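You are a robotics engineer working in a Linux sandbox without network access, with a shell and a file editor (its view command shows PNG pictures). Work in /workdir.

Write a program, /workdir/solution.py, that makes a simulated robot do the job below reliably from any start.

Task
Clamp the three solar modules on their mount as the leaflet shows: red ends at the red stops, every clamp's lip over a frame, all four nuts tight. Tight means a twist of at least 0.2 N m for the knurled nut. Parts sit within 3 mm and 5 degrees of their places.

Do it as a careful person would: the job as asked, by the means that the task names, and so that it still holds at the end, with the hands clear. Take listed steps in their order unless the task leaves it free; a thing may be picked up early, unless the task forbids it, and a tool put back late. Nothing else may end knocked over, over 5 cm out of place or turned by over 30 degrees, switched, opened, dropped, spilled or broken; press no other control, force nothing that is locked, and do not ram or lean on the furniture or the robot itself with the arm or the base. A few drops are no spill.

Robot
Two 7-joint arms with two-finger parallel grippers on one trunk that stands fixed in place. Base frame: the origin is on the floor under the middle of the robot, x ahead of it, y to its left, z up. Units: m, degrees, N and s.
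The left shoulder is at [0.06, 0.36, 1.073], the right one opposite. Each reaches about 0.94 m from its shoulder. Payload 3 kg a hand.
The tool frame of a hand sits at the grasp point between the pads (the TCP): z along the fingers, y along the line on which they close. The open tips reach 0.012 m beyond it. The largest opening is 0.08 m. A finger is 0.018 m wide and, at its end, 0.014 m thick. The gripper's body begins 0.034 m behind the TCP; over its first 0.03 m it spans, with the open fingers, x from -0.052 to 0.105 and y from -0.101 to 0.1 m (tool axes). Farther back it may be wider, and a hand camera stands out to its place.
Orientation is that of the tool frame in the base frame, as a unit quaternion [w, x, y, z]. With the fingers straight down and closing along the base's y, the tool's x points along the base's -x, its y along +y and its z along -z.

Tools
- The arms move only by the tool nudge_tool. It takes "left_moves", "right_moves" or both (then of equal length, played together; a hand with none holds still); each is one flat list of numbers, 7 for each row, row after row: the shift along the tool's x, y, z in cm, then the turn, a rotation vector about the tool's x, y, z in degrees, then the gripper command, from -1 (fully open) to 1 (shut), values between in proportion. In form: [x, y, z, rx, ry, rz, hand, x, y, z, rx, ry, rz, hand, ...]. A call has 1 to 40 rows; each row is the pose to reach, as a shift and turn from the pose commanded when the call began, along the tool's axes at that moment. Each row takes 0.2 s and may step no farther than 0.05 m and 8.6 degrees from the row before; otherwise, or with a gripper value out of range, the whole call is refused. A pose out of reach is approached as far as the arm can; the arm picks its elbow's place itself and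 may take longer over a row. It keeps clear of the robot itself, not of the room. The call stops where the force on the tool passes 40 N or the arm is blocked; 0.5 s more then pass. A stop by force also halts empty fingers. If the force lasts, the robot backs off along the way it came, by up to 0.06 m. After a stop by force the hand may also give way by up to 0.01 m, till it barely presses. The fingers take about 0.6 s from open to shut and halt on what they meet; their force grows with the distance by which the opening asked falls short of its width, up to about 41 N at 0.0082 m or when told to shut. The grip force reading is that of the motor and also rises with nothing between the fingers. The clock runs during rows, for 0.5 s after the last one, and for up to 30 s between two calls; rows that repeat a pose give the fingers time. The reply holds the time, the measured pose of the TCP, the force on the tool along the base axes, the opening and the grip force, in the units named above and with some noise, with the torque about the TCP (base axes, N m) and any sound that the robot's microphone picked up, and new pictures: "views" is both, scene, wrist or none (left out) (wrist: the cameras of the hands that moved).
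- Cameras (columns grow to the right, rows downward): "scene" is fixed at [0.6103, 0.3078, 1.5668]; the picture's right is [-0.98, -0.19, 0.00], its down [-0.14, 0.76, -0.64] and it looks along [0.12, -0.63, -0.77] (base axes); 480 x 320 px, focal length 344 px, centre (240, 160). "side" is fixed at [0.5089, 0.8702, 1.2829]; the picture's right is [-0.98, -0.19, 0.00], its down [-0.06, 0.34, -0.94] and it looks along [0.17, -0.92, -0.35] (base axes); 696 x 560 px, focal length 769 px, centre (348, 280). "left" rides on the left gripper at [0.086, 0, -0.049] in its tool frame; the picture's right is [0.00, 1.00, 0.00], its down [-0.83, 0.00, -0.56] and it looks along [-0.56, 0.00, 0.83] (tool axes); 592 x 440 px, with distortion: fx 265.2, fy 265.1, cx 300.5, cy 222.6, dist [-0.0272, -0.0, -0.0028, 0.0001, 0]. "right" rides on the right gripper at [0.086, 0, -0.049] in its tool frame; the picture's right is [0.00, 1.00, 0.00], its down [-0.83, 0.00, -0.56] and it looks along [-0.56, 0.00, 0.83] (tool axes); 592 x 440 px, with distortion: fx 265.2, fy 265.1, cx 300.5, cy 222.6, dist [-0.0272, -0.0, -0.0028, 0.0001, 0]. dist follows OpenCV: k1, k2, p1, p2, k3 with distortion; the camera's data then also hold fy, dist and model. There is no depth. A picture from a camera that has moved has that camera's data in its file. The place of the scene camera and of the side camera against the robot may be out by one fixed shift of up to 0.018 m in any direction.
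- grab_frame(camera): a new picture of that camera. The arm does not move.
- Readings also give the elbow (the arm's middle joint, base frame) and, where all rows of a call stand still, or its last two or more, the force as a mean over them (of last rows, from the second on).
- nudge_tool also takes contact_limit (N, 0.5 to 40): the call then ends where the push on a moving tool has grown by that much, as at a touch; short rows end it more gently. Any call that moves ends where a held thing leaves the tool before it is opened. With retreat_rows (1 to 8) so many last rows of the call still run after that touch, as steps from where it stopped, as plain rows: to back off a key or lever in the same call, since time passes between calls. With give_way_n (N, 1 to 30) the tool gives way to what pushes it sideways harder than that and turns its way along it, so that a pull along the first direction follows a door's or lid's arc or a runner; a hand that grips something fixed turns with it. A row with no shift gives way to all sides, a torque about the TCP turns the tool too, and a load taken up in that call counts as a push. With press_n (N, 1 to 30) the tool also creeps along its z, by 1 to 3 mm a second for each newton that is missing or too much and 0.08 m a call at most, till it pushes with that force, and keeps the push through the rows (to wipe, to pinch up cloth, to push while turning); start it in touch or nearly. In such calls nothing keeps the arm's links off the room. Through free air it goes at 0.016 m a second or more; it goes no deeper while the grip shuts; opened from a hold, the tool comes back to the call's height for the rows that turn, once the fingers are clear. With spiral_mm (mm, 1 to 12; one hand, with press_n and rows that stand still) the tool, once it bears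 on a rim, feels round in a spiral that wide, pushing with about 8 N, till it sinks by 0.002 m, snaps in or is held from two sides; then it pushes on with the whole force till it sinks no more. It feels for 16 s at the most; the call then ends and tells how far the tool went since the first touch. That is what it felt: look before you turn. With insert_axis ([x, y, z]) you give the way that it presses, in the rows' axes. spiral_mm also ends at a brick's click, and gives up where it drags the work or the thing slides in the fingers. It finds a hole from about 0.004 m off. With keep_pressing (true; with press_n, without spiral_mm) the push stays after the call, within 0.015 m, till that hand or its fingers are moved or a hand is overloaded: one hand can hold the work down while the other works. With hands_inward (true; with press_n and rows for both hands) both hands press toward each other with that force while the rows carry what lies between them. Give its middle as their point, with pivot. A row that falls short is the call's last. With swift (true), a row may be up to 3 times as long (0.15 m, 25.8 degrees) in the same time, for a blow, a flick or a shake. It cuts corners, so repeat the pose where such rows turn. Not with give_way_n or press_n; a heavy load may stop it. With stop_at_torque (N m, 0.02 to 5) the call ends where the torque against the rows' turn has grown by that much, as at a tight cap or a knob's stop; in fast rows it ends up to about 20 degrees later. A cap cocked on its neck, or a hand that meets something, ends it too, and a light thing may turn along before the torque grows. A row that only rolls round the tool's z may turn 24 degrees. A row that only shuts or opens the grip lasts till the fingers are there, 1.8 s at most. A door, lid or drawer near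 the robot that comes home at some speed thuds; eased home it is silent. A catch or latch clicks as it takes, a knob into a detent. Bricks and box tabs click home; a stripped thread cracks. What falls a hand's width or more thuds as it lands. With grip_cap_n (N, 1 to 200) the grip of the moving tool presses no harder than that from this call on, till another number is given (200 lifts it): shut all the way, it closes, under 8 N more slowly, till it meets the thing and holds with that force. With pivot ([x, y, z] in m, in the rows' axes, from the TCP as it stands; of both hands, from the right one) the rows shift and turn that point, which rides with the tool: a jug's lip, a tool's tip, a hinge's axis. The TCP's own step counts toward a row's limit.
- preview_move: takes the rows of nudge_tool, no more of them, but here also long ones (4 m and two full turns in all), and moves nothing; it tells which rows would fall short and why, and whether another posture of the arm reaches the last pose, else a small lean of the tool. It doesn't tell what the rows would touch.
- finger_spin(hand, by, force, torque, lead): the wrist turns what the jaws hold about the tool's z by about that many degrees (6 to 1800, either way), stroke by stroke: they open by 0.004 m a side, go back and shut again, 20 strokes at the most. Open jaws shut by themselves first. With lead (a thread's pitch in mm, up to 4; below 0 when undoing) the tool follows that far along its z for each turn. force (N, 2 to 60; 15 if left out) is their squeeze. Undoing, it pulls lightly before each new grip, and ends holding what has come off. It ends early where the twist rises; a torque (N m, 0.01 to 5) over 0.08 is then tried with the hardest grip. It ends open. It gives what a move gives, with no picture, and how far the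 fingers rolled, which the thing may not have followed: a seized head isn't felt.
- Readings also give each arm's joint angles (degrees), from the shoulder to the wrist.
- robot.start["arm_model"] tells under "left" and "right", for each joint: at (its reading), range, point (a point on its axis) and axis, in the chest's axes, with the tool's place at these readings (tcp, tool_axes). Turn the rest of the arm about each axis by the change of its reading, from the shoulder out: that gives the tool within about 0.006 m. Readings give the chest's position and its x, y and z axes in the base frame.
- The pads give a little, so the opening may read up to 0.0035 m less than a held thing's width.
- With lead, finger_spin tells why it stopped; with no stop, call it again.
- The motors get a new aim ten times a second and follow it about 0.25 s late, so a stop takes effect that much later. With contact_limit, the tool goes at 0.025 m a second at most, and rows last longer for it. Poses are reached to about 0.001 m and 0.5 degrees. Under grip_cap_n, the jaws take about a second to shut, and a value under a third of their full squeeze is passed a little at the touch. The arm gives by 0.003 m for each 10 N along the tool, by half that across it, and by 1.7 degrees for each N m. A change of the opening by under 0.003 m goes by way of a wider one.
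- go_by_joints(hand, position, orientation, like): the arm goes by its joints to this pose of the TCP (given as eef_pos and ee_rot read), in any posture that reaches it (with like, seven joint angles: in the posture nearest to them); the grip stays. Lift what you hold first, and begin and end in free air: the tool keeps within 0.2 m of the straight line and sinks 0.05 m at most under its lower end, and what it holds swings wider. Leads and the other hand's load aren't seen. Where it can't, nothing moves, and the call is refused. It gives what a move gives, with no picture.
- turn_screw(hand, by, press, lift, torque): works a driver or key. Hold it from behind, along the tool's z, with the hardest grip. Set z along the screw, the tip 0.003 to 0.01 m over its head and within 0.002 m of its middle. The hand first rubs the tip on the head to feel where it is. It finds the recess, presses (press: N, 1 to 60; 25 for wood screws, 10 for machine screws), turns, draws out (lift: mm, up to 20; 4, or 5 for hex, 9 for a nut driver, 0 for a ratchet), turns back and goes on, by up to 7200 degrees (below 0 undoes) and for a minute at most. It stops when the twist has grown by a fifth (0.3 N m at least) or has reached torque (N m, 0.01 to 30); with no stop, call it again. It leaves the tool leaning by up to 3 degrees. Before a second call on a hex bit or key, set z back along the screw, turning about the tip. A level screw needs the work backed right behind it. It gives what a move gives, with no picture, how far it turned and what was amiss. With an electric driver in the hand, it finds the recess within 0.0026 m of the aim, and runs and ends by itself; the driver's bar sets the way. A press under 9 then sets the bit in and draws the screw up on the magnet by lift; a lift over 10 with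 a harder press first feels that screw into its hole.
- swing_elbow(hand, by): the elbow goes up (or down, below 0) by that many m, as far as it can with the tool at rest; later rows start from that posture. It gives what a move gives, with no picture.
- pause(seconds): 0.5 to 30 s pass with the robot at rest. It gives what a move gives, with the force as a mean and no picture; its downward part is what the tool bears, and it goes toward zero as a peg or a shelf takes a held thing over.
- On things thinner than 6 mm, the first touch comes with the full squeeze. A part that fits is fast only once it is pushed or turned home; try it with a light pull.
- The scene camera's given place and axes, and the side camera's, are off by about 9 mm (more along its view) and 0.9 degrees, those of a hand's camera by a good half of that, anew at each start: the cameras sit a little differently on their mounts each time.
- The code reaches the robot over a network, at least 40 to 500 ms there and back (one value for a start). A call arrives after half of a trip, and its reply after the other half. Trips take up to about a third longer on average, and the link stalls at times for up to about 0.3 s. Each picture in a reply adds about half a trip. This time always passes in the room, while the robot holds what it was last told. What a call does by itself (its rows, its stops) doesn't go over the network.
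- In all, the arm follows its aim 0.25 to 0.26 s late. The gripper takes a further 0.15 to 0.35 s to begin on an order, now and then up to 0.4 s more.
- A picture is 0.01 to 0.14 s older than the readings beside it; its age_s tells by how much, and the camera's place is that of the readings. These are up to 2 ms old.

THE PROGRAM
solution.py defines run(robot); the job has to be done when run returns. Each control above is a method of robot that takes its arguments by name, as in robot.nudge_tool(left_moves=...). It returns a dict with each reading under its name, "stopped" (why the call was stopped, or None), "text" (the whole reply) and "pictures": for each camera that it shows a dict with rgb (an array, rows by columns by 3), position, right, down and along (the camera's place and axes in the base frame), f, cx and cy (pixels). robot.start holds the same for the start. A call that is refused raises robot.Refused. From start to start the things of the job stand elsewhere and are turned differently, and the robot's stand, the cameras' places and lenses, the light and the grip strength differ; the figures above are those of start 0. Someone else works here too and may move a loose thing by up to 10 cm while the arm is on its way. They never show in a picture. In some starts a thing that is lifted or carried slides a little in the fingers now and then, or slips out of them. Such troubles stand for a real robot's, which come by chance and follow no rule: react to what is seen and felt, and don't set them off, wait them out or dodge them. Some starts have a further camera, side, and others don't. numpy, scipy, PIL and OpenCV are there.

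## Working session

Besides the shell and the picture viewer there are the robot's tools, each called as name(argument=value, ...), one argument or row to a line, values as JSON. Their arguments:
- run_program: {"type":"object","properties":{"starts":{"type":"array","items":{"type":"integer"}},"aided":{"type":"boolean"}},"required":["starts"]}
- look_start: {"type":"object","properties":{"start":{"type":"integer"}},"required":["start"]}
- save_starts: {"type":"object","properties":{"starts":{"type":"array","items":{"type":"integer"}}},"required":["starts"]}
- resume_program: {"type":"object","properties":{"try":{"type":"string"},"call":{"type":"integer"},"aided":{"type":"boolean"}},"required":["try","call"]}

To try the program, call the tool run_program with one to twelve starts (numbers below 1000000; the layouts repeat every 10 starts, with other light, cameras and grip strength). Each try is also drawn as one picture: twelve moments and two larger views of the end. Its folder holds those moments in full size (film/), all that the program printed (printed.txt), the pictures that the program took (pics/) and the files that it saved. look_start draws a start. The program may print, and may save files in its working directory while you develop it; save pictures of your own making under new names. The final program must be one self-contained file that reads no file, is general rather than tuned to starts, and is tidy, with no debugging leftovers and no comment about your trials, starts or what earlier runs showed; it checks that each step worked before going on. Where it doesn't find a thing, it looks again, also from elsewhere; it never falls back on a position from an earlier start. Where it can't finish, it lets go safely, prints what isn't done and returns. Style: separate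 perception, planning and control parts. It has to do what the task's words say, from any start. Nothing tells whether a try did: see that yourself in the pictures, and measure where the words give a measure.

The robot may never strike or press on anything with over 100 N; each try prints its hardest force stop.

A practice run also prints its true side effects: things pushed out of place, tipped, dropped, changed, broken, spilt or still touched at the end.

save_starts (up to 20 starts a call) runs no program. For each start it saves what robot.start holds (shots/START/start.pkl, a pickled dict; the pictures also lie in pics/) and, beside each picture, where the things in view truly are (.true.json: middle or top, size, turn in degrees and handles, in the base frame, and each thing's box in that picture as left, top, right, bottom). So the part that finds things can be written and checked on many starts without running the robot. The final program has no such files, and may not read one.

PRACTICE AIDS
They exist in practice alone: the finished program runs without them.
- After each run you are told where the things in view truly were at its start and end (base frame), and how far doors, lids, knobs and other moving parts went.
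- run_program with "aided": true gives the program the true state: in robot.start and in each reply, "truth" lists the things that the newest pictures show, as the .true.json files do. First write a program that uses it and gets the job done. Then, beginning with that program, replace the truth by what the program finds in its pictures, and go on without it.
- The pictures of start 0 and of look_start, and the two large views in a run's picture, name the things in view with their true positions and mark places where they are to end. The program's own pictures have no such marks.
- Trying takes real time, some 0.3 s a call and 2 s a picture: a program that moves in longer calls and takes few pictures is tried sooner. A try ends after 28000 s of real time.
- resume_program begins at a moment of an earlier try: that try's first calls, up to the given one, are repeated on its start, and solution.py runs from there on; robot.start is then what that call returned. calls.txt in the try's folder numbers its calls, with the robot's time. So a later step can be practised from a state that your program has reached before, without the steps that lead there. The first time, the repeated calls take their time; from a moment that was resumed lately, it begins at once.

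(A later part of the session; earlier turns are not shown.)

```bash
cd /workdir; wc -l src/*.py; cat src/a_head.py src/b_models.py
```

```text
  268 src/a_head.py
  132 src/b_models.py
  276 src/c_view.py
  212 src/d_find.py
   54 src/e_check.py
  516 src/f_plan.py
  206 src/g_arm.py
  324 src/h_job.py
 1988 total
"""Clamps three solar modules on their mount.

The file has four parts:
  geometry    poses, convex solids and the measures of the kit and of the hand
  perception  finds the mount, the room and the parts in the hand cameras' pictures
  planning    chooses grasps, free spots and carrying heights
  control     moves the arms, feels each step home and checks it
Lengths are in metres and angles in degrees.
"""
import copy
import itertools
from collections import Counter
from dataclasses import dataclass
from functools import cache, cached_property

import cv2
import numpy as np
from scipy.spatial import ConvexHull
from scipy.spatial.transform import Rotation

# ============================================================================
# Geometry
# ============================================================================

UP = np.array([0.0, 0.0, 1.0])
FINGERS_DOWN = np.diag([-1.0, 1.0, -1.0])
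FAR_APART = 0.04


def rotation(vector):
    return Rotation.from_rotvec(vector, degrees=True).as_matrix()


def rotation_vector(matrix):
    return Rotation.from_matrix(matrix).as_rotvec(degrees=True)


def about_x(angle):
    return rotation([angle, 0, 0])


def about_y(angle):
    return rotation([0, angle, 0])


def about_z(angle):
    return rotation([0, 0, angle])


def tidied(matrix):
    """The rotation nearest to a matrix of rounded numbers."""
    return Rotation.from_matrix(matrix).as_matrix()


def unit(vectors):
    return vectors / np.maximum(np.linalg.norm(vectors, axis=-1, keepdims=True), 1e-12)


def wrap(angle, period=360):
    return (angle + period / 2) % period - period / 2


class Pose:
    """A rigid frame: its origin p and its axes, the columns of R."""

    def __init__(self, p=(0, 0, 0), R=np.eye(3)):
        self.p = np.array(p, float)
        self.R = np.array(R, float)

    def __matmul__(self, other):
        return Pose(self.place(other.p), self.R @ other.R)

    def inverse(self):
        return Pose(-self.R.T @ self.p, self.R.T)

    def place(self, points):
        return np.asarray(points, float) @ self.R.T + self.p

    def local(self, points):
        return (np.asarray(points, float) - self.p) @ self.R

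    def shifted(self, shift):
        return Pose(self.p + shift, self.R)

    def raised(self, height):
        return self.shifted(height * UP)

    def nudged(self, step):
        """Shifted by step[:3] and turned about its origin by step[3:], in the parent's axes."""
        return Pose(self.p + step[:3], rotation(step[3:]) @ self.R)

    def step_to(self, other):
        """The step by which `nudged` leads to another pose."""
        return np.r_[other.p - self.p, rotation_vector(other.R @ self.R.T)]

    def near(self, other, distance, angle):
        step = self.step_to(other)
        return np.linalg.norm(step[:3]) < distance and np.linalg.norm(step[3:]) < angle

    @property
    def yaw(self):
        return np.degrees(np.arctan2(self.R[1, 0], self.R[0, 0]))

    @property
    def tilt(self):
        return np.degrees(np.arccos(np.clip(self.R[2, 2], -1, 1)))


class Solid:
    """A convex body."""

    def __init__(self, corners):
        self.corners = np.array(corners, float)
        self.hull = ConvexHull(self.corners)
        self.planes = np.unique(self.hull.equations.round(7), axis=0)

    def distance(self, points):
        """How far points lie outside its farthest face; below 0 inside."""
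        return (points @ self.planes[:, :3].T + self.planes[:, 3]).max(-1)

    def hides(self, points, eye, grown):
        at_point = points @ self.planes[:, :3].T + self.planes[:, 3] - grown
        rate = self.planes[:, :3] @ eye + self.planes[:, 3] - grown - at_point
        crossing = -at_point / np.where(np.abs(rate) < 1e-12, 1e-12, rate)
        enter = np.where(rate < 0, crossing, 0).max(1)
        leave = np.where(rate >= 0, crossing, 1).min(1)
        return np.maximum(enter, 0) < np.minimum(leave, 1)

    def edges(self):
        """Each edge: its ends and the outward normals of the two faces that meet in it."""
        normals = self.hull.equations[:, :3]
        for i, face in enumerate(self.hull.simplices):
            for k, j in enumerate(self.hull.neighbors[i]):
                if j > i and normals[i] @ normals[j] < 0.9999:
                    start, end = self.corners[np.delete(face, k)]
                    yield start, end, normals[i], normals[j]


class Solids(list):
    """Convex bodies in one frame."""

    @cached_property
    def planes(self):
        most = max(len(solid.planes) for solid in self)
        return np.array([np.resize(solid.planes, (most, 4)) for solid in self])

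    @cached_property
    def corners(self):
        most = max(len(solid.corners) for solid in self)
        return np.array([np.resize(solid.corners, (most, 3)) for solid in self])

    def placed(self, pose):
        return Solids(Solid(pose.place(solid.corners)) for solid in self)

    def gap(self, others, pose):
        """The least gap to other solids that stand at this pose, never overrated; below 0 where they may cut."""
        points = pose.place(others.corners)
        middles = points.mean(1)
        radii = np.linalg.norm(points - middles[:, None], axis=-1).max(1)
        rough = (self.planes[..., :3] @ middles.T + self.planes[..., 3:]).max(1) - radii
        mine, theirs = np.nonzero(rough < FAR_APART)
        if not len(mine):
            return FAR_APART

        def beyond(planes, corners):
            return ((planes[..., :3] @ corners.transpose(0, 2, 1)).min(2) + planes[..., 3]).max(1)

        return np.maximum(beyond(self.planes[mine], points[theirs]),
                          beyond(others.planes[theirs], pose.local(self.corners[mine]))).min()

    def near(self, middle, radius):
        """For each solid and face, whether that face fails to part the solid from a ball."""
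        return self.planes[..., :3] @ middle + self.planes[..., 3] < radius

    def hides(self, points, eye, grown=-0.0001):
        hidden = np.zeros(len(points), bool)
        if len(points):
            middle = points.mean(0)
            between = self.near(middle, np.linalg.norm(points - middle, axis=1).max() + grown) | self.near(eye, grown)
            for i in np.flatnonzero(between.all(1)):
                hidden |= self[i].hides(points, eye, grown)
        return hidden


def corners(x, y, z):
    return np.array(list(itertools.product(x, y, z)), float)


def span(middle, width):
    return middle - width / 2, middle + width / 2


def box(x, y, z):
    return Solid(corners(x, y, z))


def ring(radius, z, sides=24, middle=(0, 0)):
    angles = np.arange(sides) * 2 * np.pi / sides
    return np.c_[middle[0] + radius * np.cos(angles), middle[1] + radius * np.sin(angles), np.full(sides, z)]


def disc(radius, z, sides=24, middle=(0, 0)):
    return Solid(np.vstack([ring(radius, level, sides, middle) for level in z]))


def rectangle(x, y, z):
    return np.array([[x[0], y[0], z], [x[1], y[0], z], [x[1], y[1], z], [x[0], y[1], z]])


DARK, EITHER, BRIGHT = -1, 0, 1


class Shape:
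    """Solids, with the points along their edges and markings at which a picture shows a step.

    Each point has a tangent, the normals of the two faces that meet there, the direction into each
    face, the shade expected on the inner side and a weight. Creases show between two visible faces;
    other edges show only in the outline.
    """

    def __init__(self, spacing):
        self.spacing = spacing
        self.solids = Solids()
        self.rows = []

    def add_line(self, start, end, normals, inwards, shade, crease, weight):
        length = np.linalg.norm(end - start)
        count = max(1, round(length / self.spacing))
        for share in (np.arange(count) + 0.5) / count:
            self.rows.append(np.r_[start + share * (end - start), (end - start) / length, normals[0], normals[1],
                                   inwards[0], inwards[1], shade, crease, weight])

    def add_solid(self, solid, shade=EITHER, top=1.0, rest=1.0, top_creases=True):
        """The edges of its top face weigh `top`, the others `rest`."""
        self.solids.append(solid)
        highest = solid.corners[:, 2].max()
        for start, end, *normals in solid.edges():
            normals.sort(key=lambda normal: -normal[2])
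            on_top = min(start[2], end[2]) > highest - 1e-6
            inwards = [np.cross(normal, unit(end - start)) for normal in normals]
            inwards = [way * -np.sign(way @ other) for way, other in zip(inwards, normals[::-1])]
            weight = top if on_top else rest
            if weight and np.linalg.norm(end - start) > 0.0008:
                self.add_line(start, end, normals, inwards, shade, on_top and top_creases, weight)

    def add_mark(self, outline, shade, weight=1.0, sides=None, normal=UP):
        """A flat patch whose inside has this shade; `sides` picks some of its sides."""
        middle = outline.mean(0)
        for i in sides or range(len(outline)):
            start, end = outline[i], outline[(i + 1) % len(outline)]
            inward = np.cross(normal, unit(end - start))
            inward *= np.sign(inward @ (middle - start))
            self.add_line(start, end, [normal] * 2, [inward] * 2, shade, True, weight)

    @cached_property
    def table(self):
        return np.array(self.rows)

    def seen_from(self, eye):
        """Points, tangents, inward directions, shades and weights of the edges that show from the eye."""
        rows = self.table
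        sight = unit(eye - rows[:, :3])
        first = np.sum(sight * rows[:, 6:9], 1) > 0
        second = np.sum(sight * rows[:, 9:12], 1) > 0
        rows[~first, 12:15] = rows[~first, 15:18]
        rows = rows[(first != second) | (first & second & (rows[:, 19] > 0))]
        rows = rows[~self.solids.hides(rows[:, :3], eye)]
        return rows[:, :3], rows[:, 3:6], rows[:, 12:15], rows[:, 18], rows[:, 20]


# The mount's frame lies in the middle of the rails' top, with y along the rails.
PITCH = 0.075
SLOTS = PITCH * np.array([-1, 0, 1])
STUDS = PITCH * np.array([-1.5, -0.5, 0.5, 1.5])
RAIL_HEIGHT, RAIL_LENGTH = 0.030, 0.2995
RAILS = ((-0.0788, -0.055), (-0.016, 0.016), (0.055, 0.0788))
GROOVES, GROOVE_WIDTH = (-0.063, 0.0, 0.063), 0.0037
SPACER_SIZE = (0.0096, 0.018)
STOP_X, STOP_SIZE = 0.0747, (0.0076, 0.0355)
BLOCK_HEIGHT = 0.006
STUD_HEIGHT = 0.031
LEAFLET_WIDTH = 0.43


def block(x, y, size):
    """A spacer or a stop, bevelled at its top."""
    bevel = 0.0022
    foot = corners(span(x, size[0]), span(y, size[1]), (0, BLOCK_HEIGHT - bevel))
    top = corners(span(x, size[0] - 2 * bevel), span(y, size[1] - 2 * bevel), [BLOCK_HEIGHT])
    return Solid(np.vstack([foot, top]))


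def mount_shape():
    shape = Shape(0.004)
    length = span(0, RAIL_LENGTH)
    for rail, groove in zip(RAILS, GROOVES):
        shape.add_solid(box(rail, length, (-0.016, 0)), top=0.3, rest=0)
        ends = np.r_[length[0], np.ravel([span(y, 0.022) for y in STUDS]), length[1]]
        for piece in ends.reshape(-1, 2):
            shape.add_mark(rectangle(span(groove, GROOVE_WIDTH), piece, 0.00025), DARK, sides=(1, 3))
    shape.spacing = 0.002
    for side in (-1, 1):
        blocks = [block(side * GROOVES[2], y, SPACER_SIZE) for y in STUDS]
        for solid in blocks + [block(side * STOP_X, y, STOP_SIZE) for y in SLOTS]:
            shape.add_solid(solid, DARK, top_creases=False)
    shape.solids += [disc(0.0028, (0, STUD_HEIGHT), 8, (0, y)) for y in STUDS]
    shape.solids += [box(span(0, 0.182), span(y, 0.026), (-RAIL_HEIGHT, -0.016)) for y in (-0.141, 0.141)]
    return shape


MOUNT = mount_shape()


# A part's frame lies in its top face, at its hole or middle; x points to the red end or to a lip.
MODULE_SIZE = (0.140, 0.055, 0.014)
RED_BAND = ((0.0536, 0.0667), span(0, 0.0488))
CLAMP_BODY, CLAMP_LENGTH, LIP_END, LIP_THICKNESS = 0.0177, 0.0277, 0.0159, 0.0035
NUT_RADIUS, NUT_HEAD, NUT_COLLAR = 0.0125, 0.010, 0.0065


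def module_shape():
    shape = Shape(0.004)
    shape.add_solid(box(span(0, 0.1397), span(0, 0.0547), (-MODULE_SIZE[2], -0.0003)), top=0.5, rest=0)
    for i in range(6):
        cell = rectangle(span(-0.05555 + i * 0.01956, 0.0181), span(0, 0.045), 0.0001)
        shape.add_mark(cell, DARK, sides=(0, 2))
        shape.add_mark(cell, DARK, 0.3, sides=(1, 3))
    shape.add_mark(rectangle(*RED_BAND, 0.0001), DARK)
    return shape


def mid_clamp_shape(height):
    shape = Shape(0.0015)
    length = span(0, CLAMP_LENGTH)
    shape.add_solid(box((-LIP_END, LIP_END), length, (-LIP_THICKNESS, 0)), rest=0.2)
    shape.add_solid(box(span(0, CLAMP_BODY), length, (-height, -LIP_THICKNESS)), top=0, rest=0.2)
    shape.add_mark(ring(0.0037, 0, 20), DARK, 2)
    return shape


def end_clamp_shape(height):
    shape = Shape(0.0015)
    length = span(0, CLAMP_LENGTH)
    shape.add_solid(box((-CLAMP_BODY / 2, LIP_END), length, (-LIP_THICKNESS, 0)), DARK, top_creases=False)
    shape.add_solid(box(span(0, CLAMP_BODY), length, (-height, -LIP_THICKNESS)), DARK, top=0, rest=0.7)
    shape.add_mark(ring(0.0037, 0, 20), DARK, 1.5)
    return shape


def nut_shape(height):
    shape = Shape(0.0015)
    shape.add_solid(disc(NUT_RADIUS, (-NUT_HEAD, -0.0005)), top=0, rest=0.2)
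    shape.solids.append(disc(NUT_COLLAR, (-height, -NUT_HEAD), 12))
    shape.add_mark(ring(0.01213, 0, 48), EITHER)
    shape.add_mark(ring(0.0033, 0, 20), DARK, 2)
    return shape


@dataclass(eq=False)
class Kind:
    name: str
    count: int
    shape: Shape
    height: float
    period: float  # the turn after which it looks the same; 0 for a round thing
    mistaken_turns: tuple  # turns after which it looks nearly the same
    good_fit: float  # the least agreement with a picture at which it is taken to be there
    grip_depth: float  # how far the fingertips reach below its top

    @cached_property
    def bounds(self):
        """Middle and size of the box around it."""
        points = self.shape.solids.corners.reshape(-1, 3)
        return (points.min(0) + points.max(0)) / 2, np.ptp(points, axis=0)


MODULE = Kind("solar module", 3, module_shape(), MODULE_SIZE[2], 360, (180,), 0.52, 0.010)
MID_CLAMP = Kind("mid clamp", 2, mid_clamp_shape(0.0147), 0.015, 180, (90,), 0.60, 0.0065)
END_CLAMP = Kind("end clamp", 2, end_clamp_shape(0.0177), 0.018, 360, (90, 180, 270), 0.50, 0.009)
NUT = Kind("knurled nut", 4, nut_shape(0.017), 0.017, 0, (), 0.62, 0.011)

# The hand, in the tool frame.
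FINGER_WIDTH, TIP_LENGTH, WIDEST_OPENING = 0.018, 0.012, 0.08
HAND_BODY = Solids([
    Solid(np.vstack([corners(span(0, 0.046), span(0, 0.204), [-0.033]),
                     corners(span(0, 0.062), span(0, 0.206), [-0.065]),
                     corners(span(0, 0.064), span(0, 0.190), [-0.110])])),
    box((-0.054, -0.020), span(0, 0.036), (-0.085, -0.037)),
    box((0.020, 0.108), span(0, 0.046), (-0.105, -0.041)),
    disc(0.052, (-0.290, -0.105), 8)])


def finger_solids(opening):
    solids = Solids()
    for side in (-1, 1):
        levels = [corners(span(0, width), side * (opening / 2 + np.array(y)), [z]) for z, width, y in (
            (TIP_LENGTH, FINGER_WIDTH, (0, 0.013)), (-0.006, 0.019, (0, 0.016)), (-0.020, 0.021, (0.006, 0.026)),
            (-0.040, 0.024, (0.0, 0.030)))]
        solids += [Solid(np.vstack(pair)) for pair in zip(levels, levels[1:])]
    return solids
```

```bash
cd /workdir; cat src/c_view.py src/d_find.py src/e_check.py
```

```text
# ============================================================================
# Perception
# ============================================================================

class Camera:
    """A hand camera: its given pose in the tool frame, and the error of that as a shift and a turn."""

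    def __init__(self, picture, tool):
        axes = np.array([picture["right"], picture["down"], picture["along"]], float).T
        self.given = tool.inverse() @ Pose(picture["position"], tidied(axes))
        self.wood = None
        self.correct(np.zeros(6))

    def correct(self, error):
        self.error = error
        self.pose = self.given @ Pose().nudged(error)


def sample(image, pixels):
    flat = np.ascontiguousarray(pixels.reshape(-1, 2), np.float32)
    count = len(flat)
    grid = np.zeros((count // 1024 + 1, 1024, 2), np.float32)
    grid.reshape(-1, 2)[:count] = flat
    values = cv2.remap(image, grid, None, cv2.INTER_LINEAR, borderMode=cv2.BORDER_REPLICATE)
    return values.reshape((-1,) + image.shape[2:])[:count].reshape(pixels.shape[:-1] + image.shape[2:])


class View:
    """One picture of a hand camera, with the tool's pose and opening at that moment."""

    def __init__(self, picture, camera, tool, opening):
        self.rgb = np.asarray(picture["rgb"], np.float32)
        self.camera, self.tool, self.opening = camera, tool, opening
        self.focal = np.array([picture["f"], picture.get("fy", picture["f"])])
        self.centre = np.array([picture["cx"], picture["cy"]])
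        self.distortion = np.array(picture.get("dist", np.zeros(5)), float)
        self.size = np.array(self.rgb.shape[1::-1])
        self.fingers = finger_solids(opening)

    @property
    def pose(self):
        return self.tool @ self.camera.pose

    def project(self, points):
        """Pixels of points in the base frame; far outside the picture for those that are not in front."""
        local = self.pose.local(points)
        depth = np.maximum(local[..., 2], 1e-3)
        x, y = local[..., 0] / depth, local[..., 1] / depth
        k1, k2, p1, p2, k3 = self.distortion
        r2 = np.minimum(x * x + y * y, 3.0)
        radial = 1 + r2 * (k1 + r2 * (k2 + r2 * k3))
        bent = np.stack([x * radial + 2 * p1 * x * y + p2 * (r2 + 2 * x * x),
                         y * radial + 2 * p2 * x * y + p1 * (r2 + 2 * y * y)], -1)
        return np.clip(bent * self.focal + self.centre, -2000, 2000)

    def inside(self, pixels, border=3):
        return np.all((pixels >= border) & (pixels < self.size - border - 1), -1)

    @cached_property
    def tones(self):
        """Brightness and two colour differences, lightly smoothed."""
        red, green, blue = np.moveaxis(self.rgb, -1, 0)
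        grey = cv2.GaussianBlur(0.15 * red + 0.7 * green + 0.15 * blue, (0, 0), 0.5)
        return np.dstack([grey, cv2.GaussianBlur(0.9 * (red - blue), (0, 0), 0.8),
                          cv2.GaussianBlur(0.4 * (red - green), (0, 0), 0.8)])

    @cached_property
    def warmth(self):
        """Redness against blueness: high on wood, low on metal, whatever the light."""
        smooth = np.log(cv2.GaussianBlur(self.rgb, (0, 0), 0.8) + 6)
        return smooth[..., 0] - smooth[..., 2]

    def shows(self, points, screens=()):
        """Which of these points lie in the picture, and behind neither the fingers nor the screens."""
        free = np.full(self.rgb.shape[:2], 255, np.uint8)
        for solids, frame in ((self.fingers, self.tool), *screens):
            for solid in solids:
                hull = cv2.convexHull(self.project(frame.place(solid.corners)).round().astype(np.int32))
                cv2.fillConvexPoly(free, hull, 0)
        pixels = self.project(points)
        return self.inside(pixels) & (sample(cv2.erode(free, np.ones((3, 3))), pixels) > 250)

    def sharpness(self, points):
        """Grows with the pixels that a level patch at each point covers."""
        sight = self.pose.p - points
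        return (sight[..., 2] / np.linalg.norm(sight, axis=-1) ** 3 / 20) ** 2


class Outline:
    """The edges of a shape at a pose as one view should show them."""

    def __init__(self, view, shape, pose, screens=()):
        eye = view.pose.p
        points, tangents, inwards, shades, weights = shape.seen_from(pose.local(eye))
        placed = pose.place(points)
        pixels = view.project(placed)
        along = view.project(pose.place(points + 1e-4 * tangents)) - pixels
        across = unit(along)[:, ::-1] * [1, -1]
        inward = np.sum(across * (view.project(pose.place(points + 1e-4 * inwards)) - pixels), 1)
        keep = view.inside(pixels) & (np.abs(inward) > 1e-6)
        keep &= ~view.fingers.hides(view.tool.local(placed), view.tool.local(eye), 0.001)
        for solids, frame in screens:
            keep &= ~solids.hides(frame.local(placed), frame.local(eye), 0.0003)
        self.view = view
        self.share = weights[keep].sum() / max(weights.sum(), 1e-9)
        self.points, self.pixels, self.shades, self.weights = points[keep], pixels[keep], shades[keep], weights[keep]
        self.normals = (across * np.sign(inward)[:, None])[keep]

    def steps(self, reach, shift=0.0):
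        """Offsets along the normals, and how clear a step of the expected shade each point has there."""
        offsets = np.arange(-reach - 1, reach + 1.01, 0.5)
        lines = (self.pixels + shift)[:, None] + offsets[:, None] * self.normals[:, None]
        sideways = (self.normals[:, ::-1] * [1, -1])[:, None]
        tones = sum(sample(self.view.tones, lines + k * sideways) for k in (-1, 0, 1)) / 3
        rise = tones[:, 2:] - tones[:, :-2]
        level = tones[..., 0].mean(1, keepdims=True) + 25
        signed = np.maximum(rise[..., 0] * self.shades[:, None], 0)
        size = np.where(self.shades[:, None] == EITHER, np.linalg.norm(rise, axis=-1), signed)
        return offsets[1:-1], size / level

    def match(self, reach, shift=0.0):
        """The pixel of the best step near each point, and how clear that step is."""
        offsets, size = self.steps(reach, shift)
        middle = size[:, 1:-1]
        peaks = np.where((middle >= size[:, :-2]) & (middle >= size[:, 2:]), middle, 0)
        best = np.argmax(np.sqrt(peaks) * np.exp(-0.5 * (offsets[1:-1] / reach) ** 2), 1)
        rows = np.arange(len(best))
        before, here, after = (size[rows, best + k] for k in range(3))
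        fine = np.clip(0.5 * (before - after) / np.minimum(before - 2 * here + after, -1e-9), -0.5, 0.5)
        offset = offsets[best + 1] + 0.5 * fine
        return self.pixels + shift + offset[:, None] * self.normals, clearness(peaks[rows, best])


def clearness(step, half=0.04):
    return step ** 2 / (step ** 2 + half ** 2)


def robust_fit(misses, weights, sizes, loose, spread, gone=0.0):
    """The step that makes the misses (pixels) small.

    `sizes` are its units; `loose` tells how far it may well lead, together with the way already gone.
    """
    step = np.zeros(len(sizes))
    first = misses(step)
    slopes = np.array([(misses(0.01 * delta) - first) / 0.01 for delta in np.diag(sizes)]).T
    pull = np.diag((np.asarray(sizes) / loose) ** 2)
    for scale in (4, 2, 1, 1, 1):
        trust = weights / (1 + ((first + slopes @ step) / (scale * spread)) ** 2) / spread ** 2
        step = -np.linalg.solve(slopes.T @ (slopes * trust[:, None]) + pull, slopes.T @ (first * trust) + pull @ (gone / sizes))
    return step * sizes


class Grid:
    """A level raster in a frame: rows along its x, columns along its y."""

    def __init__(self, frame, x, y, cell):
        self.frame, self.cell = frame, cell
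        self.x, self.y = np.arange(*x, cell), np.arange(*y, cell)

    def points(self, z=0.0):
        x, y = np.meshgrid(self.x, self.y, indexing="ij")
        return self.frame.place(np.dstack([x, y, np.full(x.shape, z)]))

    def point(self, row, column, z=0.0):
        return self.frame.place([self.x[0] + row * self.cell, self.y[0] + column * self.cell, z])


def band_pass(image, fine, coarse):
    return cv2.GaussianBlur(image, (0, 0), fine) - cv2.GaussianBlur(image, (0, 0), coarse)


def mount_pattern(yaw, cell):
    """The rails' tops from above: light, with dark lines, spacers and stops."""
    points = Grid(Pose(R=about_z(-yaw)), span(0, 0.2), span(0, 0.32), cell / 2).points()
    x, y = np.abs(points[..., 0]), np.abs(points[..., 1])
    from_slot = np.abs(wrap(y, PITCH))
    rails = (y < RAIL_LENGTH / 2) & ((x < RAILS[1][1]) | ((x > RAILS[2][0]) & (x < RAILS[2][1])))
    lines = (x < GROOVE_WIDTH / 2) | (np.abs(x - GROOVES[2]) < GROOVE_WIDTH / 2)
    spacers = (np.abs(x - GROOVES[2]) < SPACER_SIZE[0] / 2) & (from_slot > (PITCH - SPACER_SIZE[1]) / 2)
    stops = (np.abs(x - STOP_X) < STOP_SIZE[0] / 2) & (from_slot < STOP_SIZE[1] / 2) & (y < STUDS[-1])
    pattern = np.where(rails, np.where(lines | spacers | stops, -1, 1), 0.3).astype(np.float32)
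    return band_pass(cv2.resize(pattern, None, fx=0.5, fy=0.5, interpolation=cv2.INTER_AREA), 0.7, 5)


def rough_mount(view):
    """Where the mount's pattern matches a wide view best, and how well."""
    cell = 0.002
    grid = Grid(Pose(), (0.5, 1.1), (-0.65, 0.4), cell)
    green = np.log(view.rgb[..., 1] + 20)
    patterns = [(yaw, mount_pattern(yaw, cell)) for yaw in range(-24, 25, 3)]
    best = (-1, None)
    for z in np.arange(0.71, 0.84, 0.012):
        image = band_pass(sample(green, view.project(grid.points(z))), 0.7, 5)
        image += np.random.default_rng(0).normal(0, 0.02, image.shape).astype(np.float32)
        for yaw, pattern in patterns:
            _, score, _, (column, row) = cv2.minMaxLoc(cv2.matchTemplate(image, pattern, cv2.TM_CCOEFF_NORMED))
            if score > best[0]:
                middle = grid.point(row + pattern.shape[0] / 2, column + pattern.shape[1] / 2, z)
                best = (score, Pose(middle, about_z(yaw)))
    return best[::-1]


def best_shift(outline, reach):
    """The shift in the picture, up to `reach` pixels, that lays an outline best on what is there, and its score."""
    offsets, size = outline.steps(1.5 * reach)
    clear = clearness(cv2.blur(size.astype(np.float32), (3, 1)), 0.08) * outline.weights[:, None]
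    shifts = np.array(list(itertools.product(np.arange(-reach, reach + 1), repeat=2)), float)
    columns = np.round((shifts @ outline.normals.T - offsets[0]) / 0.5).astype(int)
    scores = clear[np.arange(len(clear)), columns].sum(1) / outline.weights.sum()
    return shifts[np.argmax(scores)], scores.max()


def misses_of(outlines, matches, pose):
    return np.concatenate([np.sum((outline.view.project(pose.place(outline.points)) - found) * outline.normals, 1)
                           for outline, (found, _) in zip(outlines, matches)])


def weights_of(outlines, matches):
    return np.concatenate([outline.weights * clear for outline, (_, clear) in zip(outlines, matches)])


def calibrate(views, mount, mount_known=False, screens=()):
    """Fits the error of the views' camera, and the mount's pose unless it is known.

    Returns that pose and the share of the mount's edges that were found in their places.
    """
    camera = views[0].camera
    sizes = np.array([0.001] * 3 + [0.2] * 3 + [0.001] * 3 + [0.2])
    loose = np.array([0.003] * 3 + [0.3] * 3 + [1e-7 if mount_known else 0.01] * 3 + [1e-5 if mount_known else 2])
    for search, reach in ((18, 4), (8, 3), (0, 3), (0, 2), (0, 2)):
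        outlines = [Outline(view, MOUNT, mount, screens) for view in views]
        outlines = [outline for outline in outlines if outline.share > 0.2]
        if not outlines:
            return mount, 0.0
        matches = [outline.match(reach, best_shift(outline, search)[0] if search else 0.0) for outline in outlines]
        error = camera.error

        def misses(step):
            camera.correct(error + step[:6])
            return misses_of(outlines, matches, mount.nudged(np.r_[step[6:9], 0, 0, step[9]]))

        step = robust_fit(misses, weights_of(outlines, matches), sizes, loose, 0.15 * reach)
        left = misses(step)
        mount = mount.nudged(np.r_[step[6:9], 0, 0, step[9]])
    return mount, np.sum(weights_of(outlines, matches) * (np.abs(left) < 0.8)) / sum(o.weights.sum() for o in outlines)


POSE_UNITS = np.array([0.001] * 3 + [2.0] * 3)
LYING_FLAT = np.array([0.01, 0.01, 0.0003, 1e-3, 1e-3, 30])


def agreement(outlines, half=0.04):
    """The share of the outlines at which the pictures show a step, from 0 to 1."""
    total = sum(outline.weights.sum() for outline in outlines)
    found = 0.0
    for outline in outlines:
        _, size = outline.steps(2.5)
        here = size[:, 4:7].max(1)
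        found += np.sum(outline.weights * clearness(here, half) * here / (size.max(1) + 1e-6))
    return found / max(total, 1e-9)


def fit_pose(views, shape, pose, loose=LYING_FLAT, reaches=(4, 3, 2, 2), screens=()):
    """The pose near the given one at which a shape's edges lie on the pictures', and their agreement."""
    gone = np.zeros(6)
    for reach in (*reaches, None):
        outlines = [Outline(view, shape, pose, screens) for view in views]
        outlines = [outline for outline in outlines if outline.share > 0.25]
        if not outlines or reach is None:
            return pose, agreement(outlines)
        matches = [outline.match(reach) for outline in outlines]
        step = robust_fit(lambda step: misses_of(outlines, matches, pose.nudged(step)),
                          0.3 * weights_of(outlines, matches), POSE_UNITS, loose, 0.2 * reach, gone)
        pose, gone = pose.nudged(step), gone + step


@dataclass(eq=False)
class Part:
    kind: Kind
    pose: Pose
    score: float = 1.0

    @property
    def body(self):
        return self.kind.shape.solids, self.pose

    @property
    def middle(self):
        return self.pose.place(self.kind.bounds[0])

    @property
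    def credible(self):
        return self.score > self.kind.good_fit


@dataclass
class Table:
    """The table top: its frame under the mount's middle, its limits in that frame, and the leaflet's foot."""
    frame: Pose
    near: float
    right: float
    left: float
    leaflet: Pose

    def bare(self, points, margin=0.0):
        """Which points lie over the top, and not behind the leaflet's foot."""
        x, y, _ = np.moveaxis(self.frame.local(points), -1, 0)
        back, aside, _ = np.moveaxis(self.leaflet.local(points), -1, 0)
        covered = (back > -margin) & (np.abs(aside) < LEAFLET_WIDTH / 2 + margin + 0.3 * np.maximum(back, 0))
        return (x > self.near + margin) & (y > self.right + margin) & (y < self.left - margin) & ~covered


WOOD_TO_METAL = 0.22


def learn_wood(views, mount):
    """Notes how warm the table's wood looks to the views' camera."""
    points = Grid(mount, (-0.22, -0.10), (-0.3, 0.3), 0.005).points(-RAIL_HEIGHT)
    views[0].camera.wood = np.median(np.concatenate(
        [sample(view.warmth, view.project(points))[view.shows(points)] for view in views]))


def strangeness(views, points, screens=()):
    """For each point, how unlike wood it looks (0 to 1) in the views that show it, and whether any does."""
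    total, weight = 0.0, 1e-9
    for view in views:
        cold = (view.camera.wood - sample(view.warmth, view.project(points))) / WOOD_TO_METAL
        sharp = view.shows(points, screens) * view.sharpness(points)
        total, weight = total + sharp * np.clip(np.maximum(cold, -cold - 0.8), 0, 1), weight + sharp
    return (total / weight).astype(np.float32), (weight > 0.003).astype(np.float32)


def stand_out(strange, seen, inner, outer):
    """How much stranger a patch is than the band around it, for each place of the patch."""
    def mean(mask):
        mask = mask.astype(np.float32) / mask.sum()
        cover = cv2.filter2D(seen, -1, mask, borderType=cv2.BORDER_CONSTANT)
        return cv2.filter2D(strange * seen, -1, mask, borderType=cv2.BORDER_CONSTANT) / (cover + 0.05), cover
    (patch, cover), (band, _) = mean(inner), mean(outer & ~inner)
    return (patch - band) * (cover > 0.4)


def turned_patch(yaw, size, cell):
    """The x and y of a square raster's cells, in axes turned by the yaw."""
    half = np.ceil(size / cell / 2) * cell
    return np.moveaxis(Grid(Pose(R=about_z(-yaw)), *[(-half, half + cell / 2)] * 2, cell).points()[..., :2], -1, 0)


def find_table(views, mount):
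    grid = Grid(mount.raised(-RAIL_HEIGHT), (-0.44, 0.40), (-0.70, 0.60), 0.004)
    strange, seen = strangeness(views, grid.points(), [(MOUNT.solids, mount)])
    wooden = (0.3 - np.minimum(strange, 0.6)) * seen
    across = np.cumsum(np.percentile(wooden[(grid.x > -0.26) & (grid.x < 0.08)], 80, axis=0) - 0.05)
    right, left = grid.y[np.argmin(np.where(grid.y < 0, across, np.inf))], grid.y[np.argmax(across)]
    near = grid.x[np.argmin(np.cumsum(wooden[grid.x < -0.1][:, (grid.y > right) & (grid.y < left)].sum(1)))]
    seen *= (grid.x[:, None] > RAILS[2][1]) & (grid.y > right) & (grid.y < left)
    best = (-np.inf, None)
    for yaw in np.arange(-30, 31, 1.5):
        back, aside = turned_patch(yaw, LEAFLET_WIDTH + 0.1, grid.cell)
        sheet = (back > 0) & (back < 0.03) & (np.abs(aside) < LEAFLET_WIDTH / 2)
        around = (np.abs(back) < 0.03) & (np.abs(aside) < LEAFLET_WIDTH / 2 + 0.04)
        scores = cv2.filter2D(-wooden * seen, -1, 2.0 * sheet - around, borderType=cv2.BORDER_CONSTANT)
        _, score, _, (column, row) = cv2.minMaxLoc(scores)
        if score > best[0]:
            best = (score, Pose(grid.point(row, column), grid.frame.R @ about_z(yaw)))
    return Table(grid.frame, near, right, left, best[1])


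def red_sides(views, mount):
    """For each slot, the side (1 or -1 along the mount's x) of its red stop; 0 where that doesn't show."""
    def redness(side, y):
        points = mount.place([[side * STOP_X, y + along, BLOCK_HEIGHT] for along in np.linspace(-0.012, 0.012, 7)])
        colours = np.vstack([sample(view.rgb, view.project(points))[view.shows(points)] for view in views])
        return np.median(np.log((colours[:, 0] + 10) / (colours[:, 1] + 10))) if len(colours) else np.nan
    leads = [redness(1, y) - redness(-1, y) for y in SLOTS]
    return [int(lead > 0.2) - int(lead < -0.2) for lead in leads]


def peaks(scores, least, apart, most):
    scores = scores.copy()
    for _ in range(most):
        _, score, _, (column, row) = cv2.minMaxLoc(scores)
        if score < least:
            return
        yield row, column
        cv2.circle(scores, (column, row), apart, 0, -1)


def sharpest(views, point, screens=(), most=3):
    showing = [view for view in views if view.shows(point[None], screens)[0]]
    return sorted(showing, key=lambda view: -view.sharpness(point))[:most]


def slide_into_place(view, shape, pose, reach, screens=()):
    """The pose moved level by up to `reach` to where its outline fits the picture best, and that fit."""
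    outline = Outline(view, shape, pose, screens)
    if outline.share < 0.25:
        return pose, 0.0
    slopes = (view.project(pose.p + 0.001 * np.eye(3)[:2]) - view.project(pose.p)).T / 0.001
    shift, score = best_shift(outline, int(np.clip(reach * np.linalg.norm(slopes, 2), 3, 24)))
    return pose.shifted(np.r_[np.linalg.solve(slopes, shift), 0]), score


def best_part(views, kind, poses, reach, screens=(), loose=LYING_FLAT, tries=2):
    """The best fit of a kind of part that starts from any of these poses."""
    slid = sorted((slide_into_place(views[0], kind.shape, pose, reach, screens) for pose in poses), key=lambda s: -s[1])
    fits = [fit_pose(views, kind.shape, pose, loose, screens=screens) for pose, _ in slid[:tries]]
    best, middle = max(fits, key=lambda fit: fit[1])[0], Pose(kind.bounds[0])
    for turn in kind.mistaken_turns:
        turned = best @ middle @ Pose(R=about_z(turn)) @ middle.inverse()
        fits.append(fit_pose(views, kind.shape, turned, loose, screens=screens))
    return Part(kind, *max(fits, key=lambda fit: fit[1]))


def looks_black(views, pose):
    """Whether a small part's top is far darker than what lies around it."""
    def grey(view, radius):
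        return np.median(sample(view.tones, view.project(pose.place(ring(radius, 0))))[:, 0])
    return min(grey(view, 0.007) / grey(view, 0.04) for view in views) < 0.62


def find_modules(views, grid, strange, seen, screens):
    yaws = np.arange(0, 180, 6)
    scores = []
    for yaw in yaws:
        x, y = np.abs(turned_patch(yaw, 0.18, grid.cell))
        inner, outer = ((x < MODULE_SIZE[0] / 2 + rim) & (y < MODULE_SIZE[1] / 2 + rim) for rim in (0, 0.012))
        scores.append(stand_out(strange, seen, inner, outer))
    for row, column in peaks(np.max(scores, 0), 0.5, 25, 6):
        middle = grid.point(row, column, MODULE.height)
        yaw = grid.frame.yaw + yaws[np.argmax([score[row, column] for score in scores])]
        near = sharpest(views, middle, screens)
        poses = [Pose(middle, about_z(yaw + flip + turn)) for flip in (0, 180) for turn in (-3, 0, 3)]
        if near:
            yield best_part(near, MODULE, poses, 0.008, screens)


def small_part_at(views, foot, screens):
    """The clamp or nut that fits best on this spot of the table."""
    black = looks_black(views, Pose(foot + NUT.height * UP))
    found = []
    for kind in (END_CLAMP, NUT) if black else (MID_CLAMP, NUT):
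        poses = [Pose(foot + kind.height * UP, about_z(yaw)) for yaw in np.arange(0, max(kind.period, 1), 12)]
        found.append(best_part(views, kind, poses, 0.007, screens))
    return max(found, key=lambda part: part.score)


def find_small_parts(views, grid, strange, seen, screens):
    radius = np.hypot(*turned_patch(0, 0.05, grid.cell))
    for row, column in peaks(stand_out(strange, seen, radius < 0.013, radius < 0.024), 0.2, 10, 16):
        near = sharpest(views, grid.point(row, column, NUT.height), screens)
        if near:
            yield small_part_at(near, grid.point(row, column), screens)


def without_shadows(grid, strange, seen):
    """The shadow between the rails is the same all along them; only what differs from it counts there."""
    strange = strange.copy()
    along = np.abs(grid.y) < RAIL_LENGTH / 2
    for row in np.flatnonzero(np.abs(grid.x) < RAILS[2][1]):
        values = strange[row, along & (seen[row] > 0)]
        if len(values) > 25:
            usual = np.median(values)
            strange[row, along] = np.clip((strange[row, along] - usual) / (1.1 - usual), 0, 1)
            seen[row, along] *= usual < 0.8
    return strange


def find_parts(views, table, mount, others=(), middle=(0, 0), extent=0.6):
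    """The parts that lie on the table, up to `extent` from `middle` in its frame, besides the known `others`."""
    x = max(middle[0] - extent, table.near), min(middle[0] + extent, 0.3)
    y = max(middle[1] - extent, table.right), min(middle[1] + extent, table.left)
    grid = Grid(table.frame, x, y, 0.002)
    screens = [(MOUNT.solids, mount)]
    points = grid.points(0.014)
    strange, seen = strangeness(views, points, screens + [part.body for part in others])
    seen *= table.bare(points, 0.008)
    strange = without_shadows(grid, strange, seen)
    modules = [part for part in find_modules(views, grid, strange, seen, screens) if part.credible]
    for part in modules:
        seen *= part.body[0][0].distance(part.pose.local(grid.points(0.01))) > 0.003
    parts = []
    for part in sorted(modules + list(find_small_parts(views, grid, strange, seen, screens)), key=lambda p: -p.score):
        if part.credible and all(np.linalg.norm(part.pose.p - kept.pose.p) > 0.018 for kept in parts):
            parts.append(part)
    return parts


def in_plain_sight(view, part, screens):
    outline = Outline(view, part.kind.shape, part.pose, screens)
    return outline.share > 0.7 and view.sharpness(part.pose.p) > 0.05


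def best_fit(views, kind, starts, loose, screens=()):
    return Part(kind, *max((fit_pose(views, kind.shape, pose, loose, screens=screens) for pose in starts),
                           key=lambda fit: fit[1]))


def found_again(view, part, screens):
    """A known part as a closer picture shows it, or None where it isn't there."""
    starts = [slide_into_place(view, part.kind.shape, part.pose @ Pose(R=about_z(turn)), reach, screens)[0]
              for reach, turn in ((0.004, 0), (0.012, -2), (0.012, 2))]
    again = best_fit([view], part.kind, starts, LYING_FLAT, screens)
    return again if again.score > part.kind.good_fit - 0.05 else None


IN_FINGERS = np.array([0.003, 0.0005, 0.0015, 0.5, 4, 0.5])
GRAZING_SIGHT = 0.25


def held_part(view, load):
    """A held part, posed in the tool frame: as before, unless the picture shows that it has slid along the pads."""
    view = copy.copy(view)
    view.tool, kind = Pose(), load.kind
    if unit(view.pose.p) @ load.pose.R[:, 2] < GRAZING_SIGHT:
        return load
    slid = []
    for sag, turn in itertools.product((0, 0.003), (0, -5, 5, -11, 11, -18, 18) if kind is MODULE else (0, -5, 5)):
        start = Pose([0, 0, sag], about_y(turn)) @ load.pose
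        pose, score = slide_into_place(view, kind.shape, start, 0.009)
        slid.append((score, start.shifted((pose.p - start.p) * [1, 0, 0])))
    starts = [pose for _, pose in sorted(slid, key=lambda start: -start[0])[:4]]
    stayed, moved = (best_fit([view], kind, poses, IN_FINGERS) for poses in ([load.pose], starts))
    seen = moved if moved.score > stayed.score + 0.08 else stayed
    return seen if seen.credible and not seen.pose.near(load.pose, 0.0015, 1.7) else load


BETWEEN_BLOCKS = np.array([0.003, 0.003, 0.002, 3, 3, 3])
ON_STUD = np.array([0.0006, 0.0006, 0.003, 1, 1, 6])
ON_THREAD = np.array([0.0002, 0.0002, 0.003, 0.01, 0.01, 0.01])
FAINT_FIT = 0.3


def placed_part(views, kind, goal, screens):
    """The part that lies in its place on the mount, or has caught on the way there; None where none shows."""
    loose = {MODULE: BETWEEN_BLOCKS, NUT: ON_THREAD}.get(kind, ON_STUD)
    home = best_fit(views, kind, [goal], loose, screens)
    caught = best_fit(views, kind, [goal.raised(height) for height in (0.003, 0.006, 0.009, 0.012)], loose, screens)
    part = caught if caught.credible and caught.score > home.score + 0.08 else home
    return part if part.score > FAINT_FIT else None
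```

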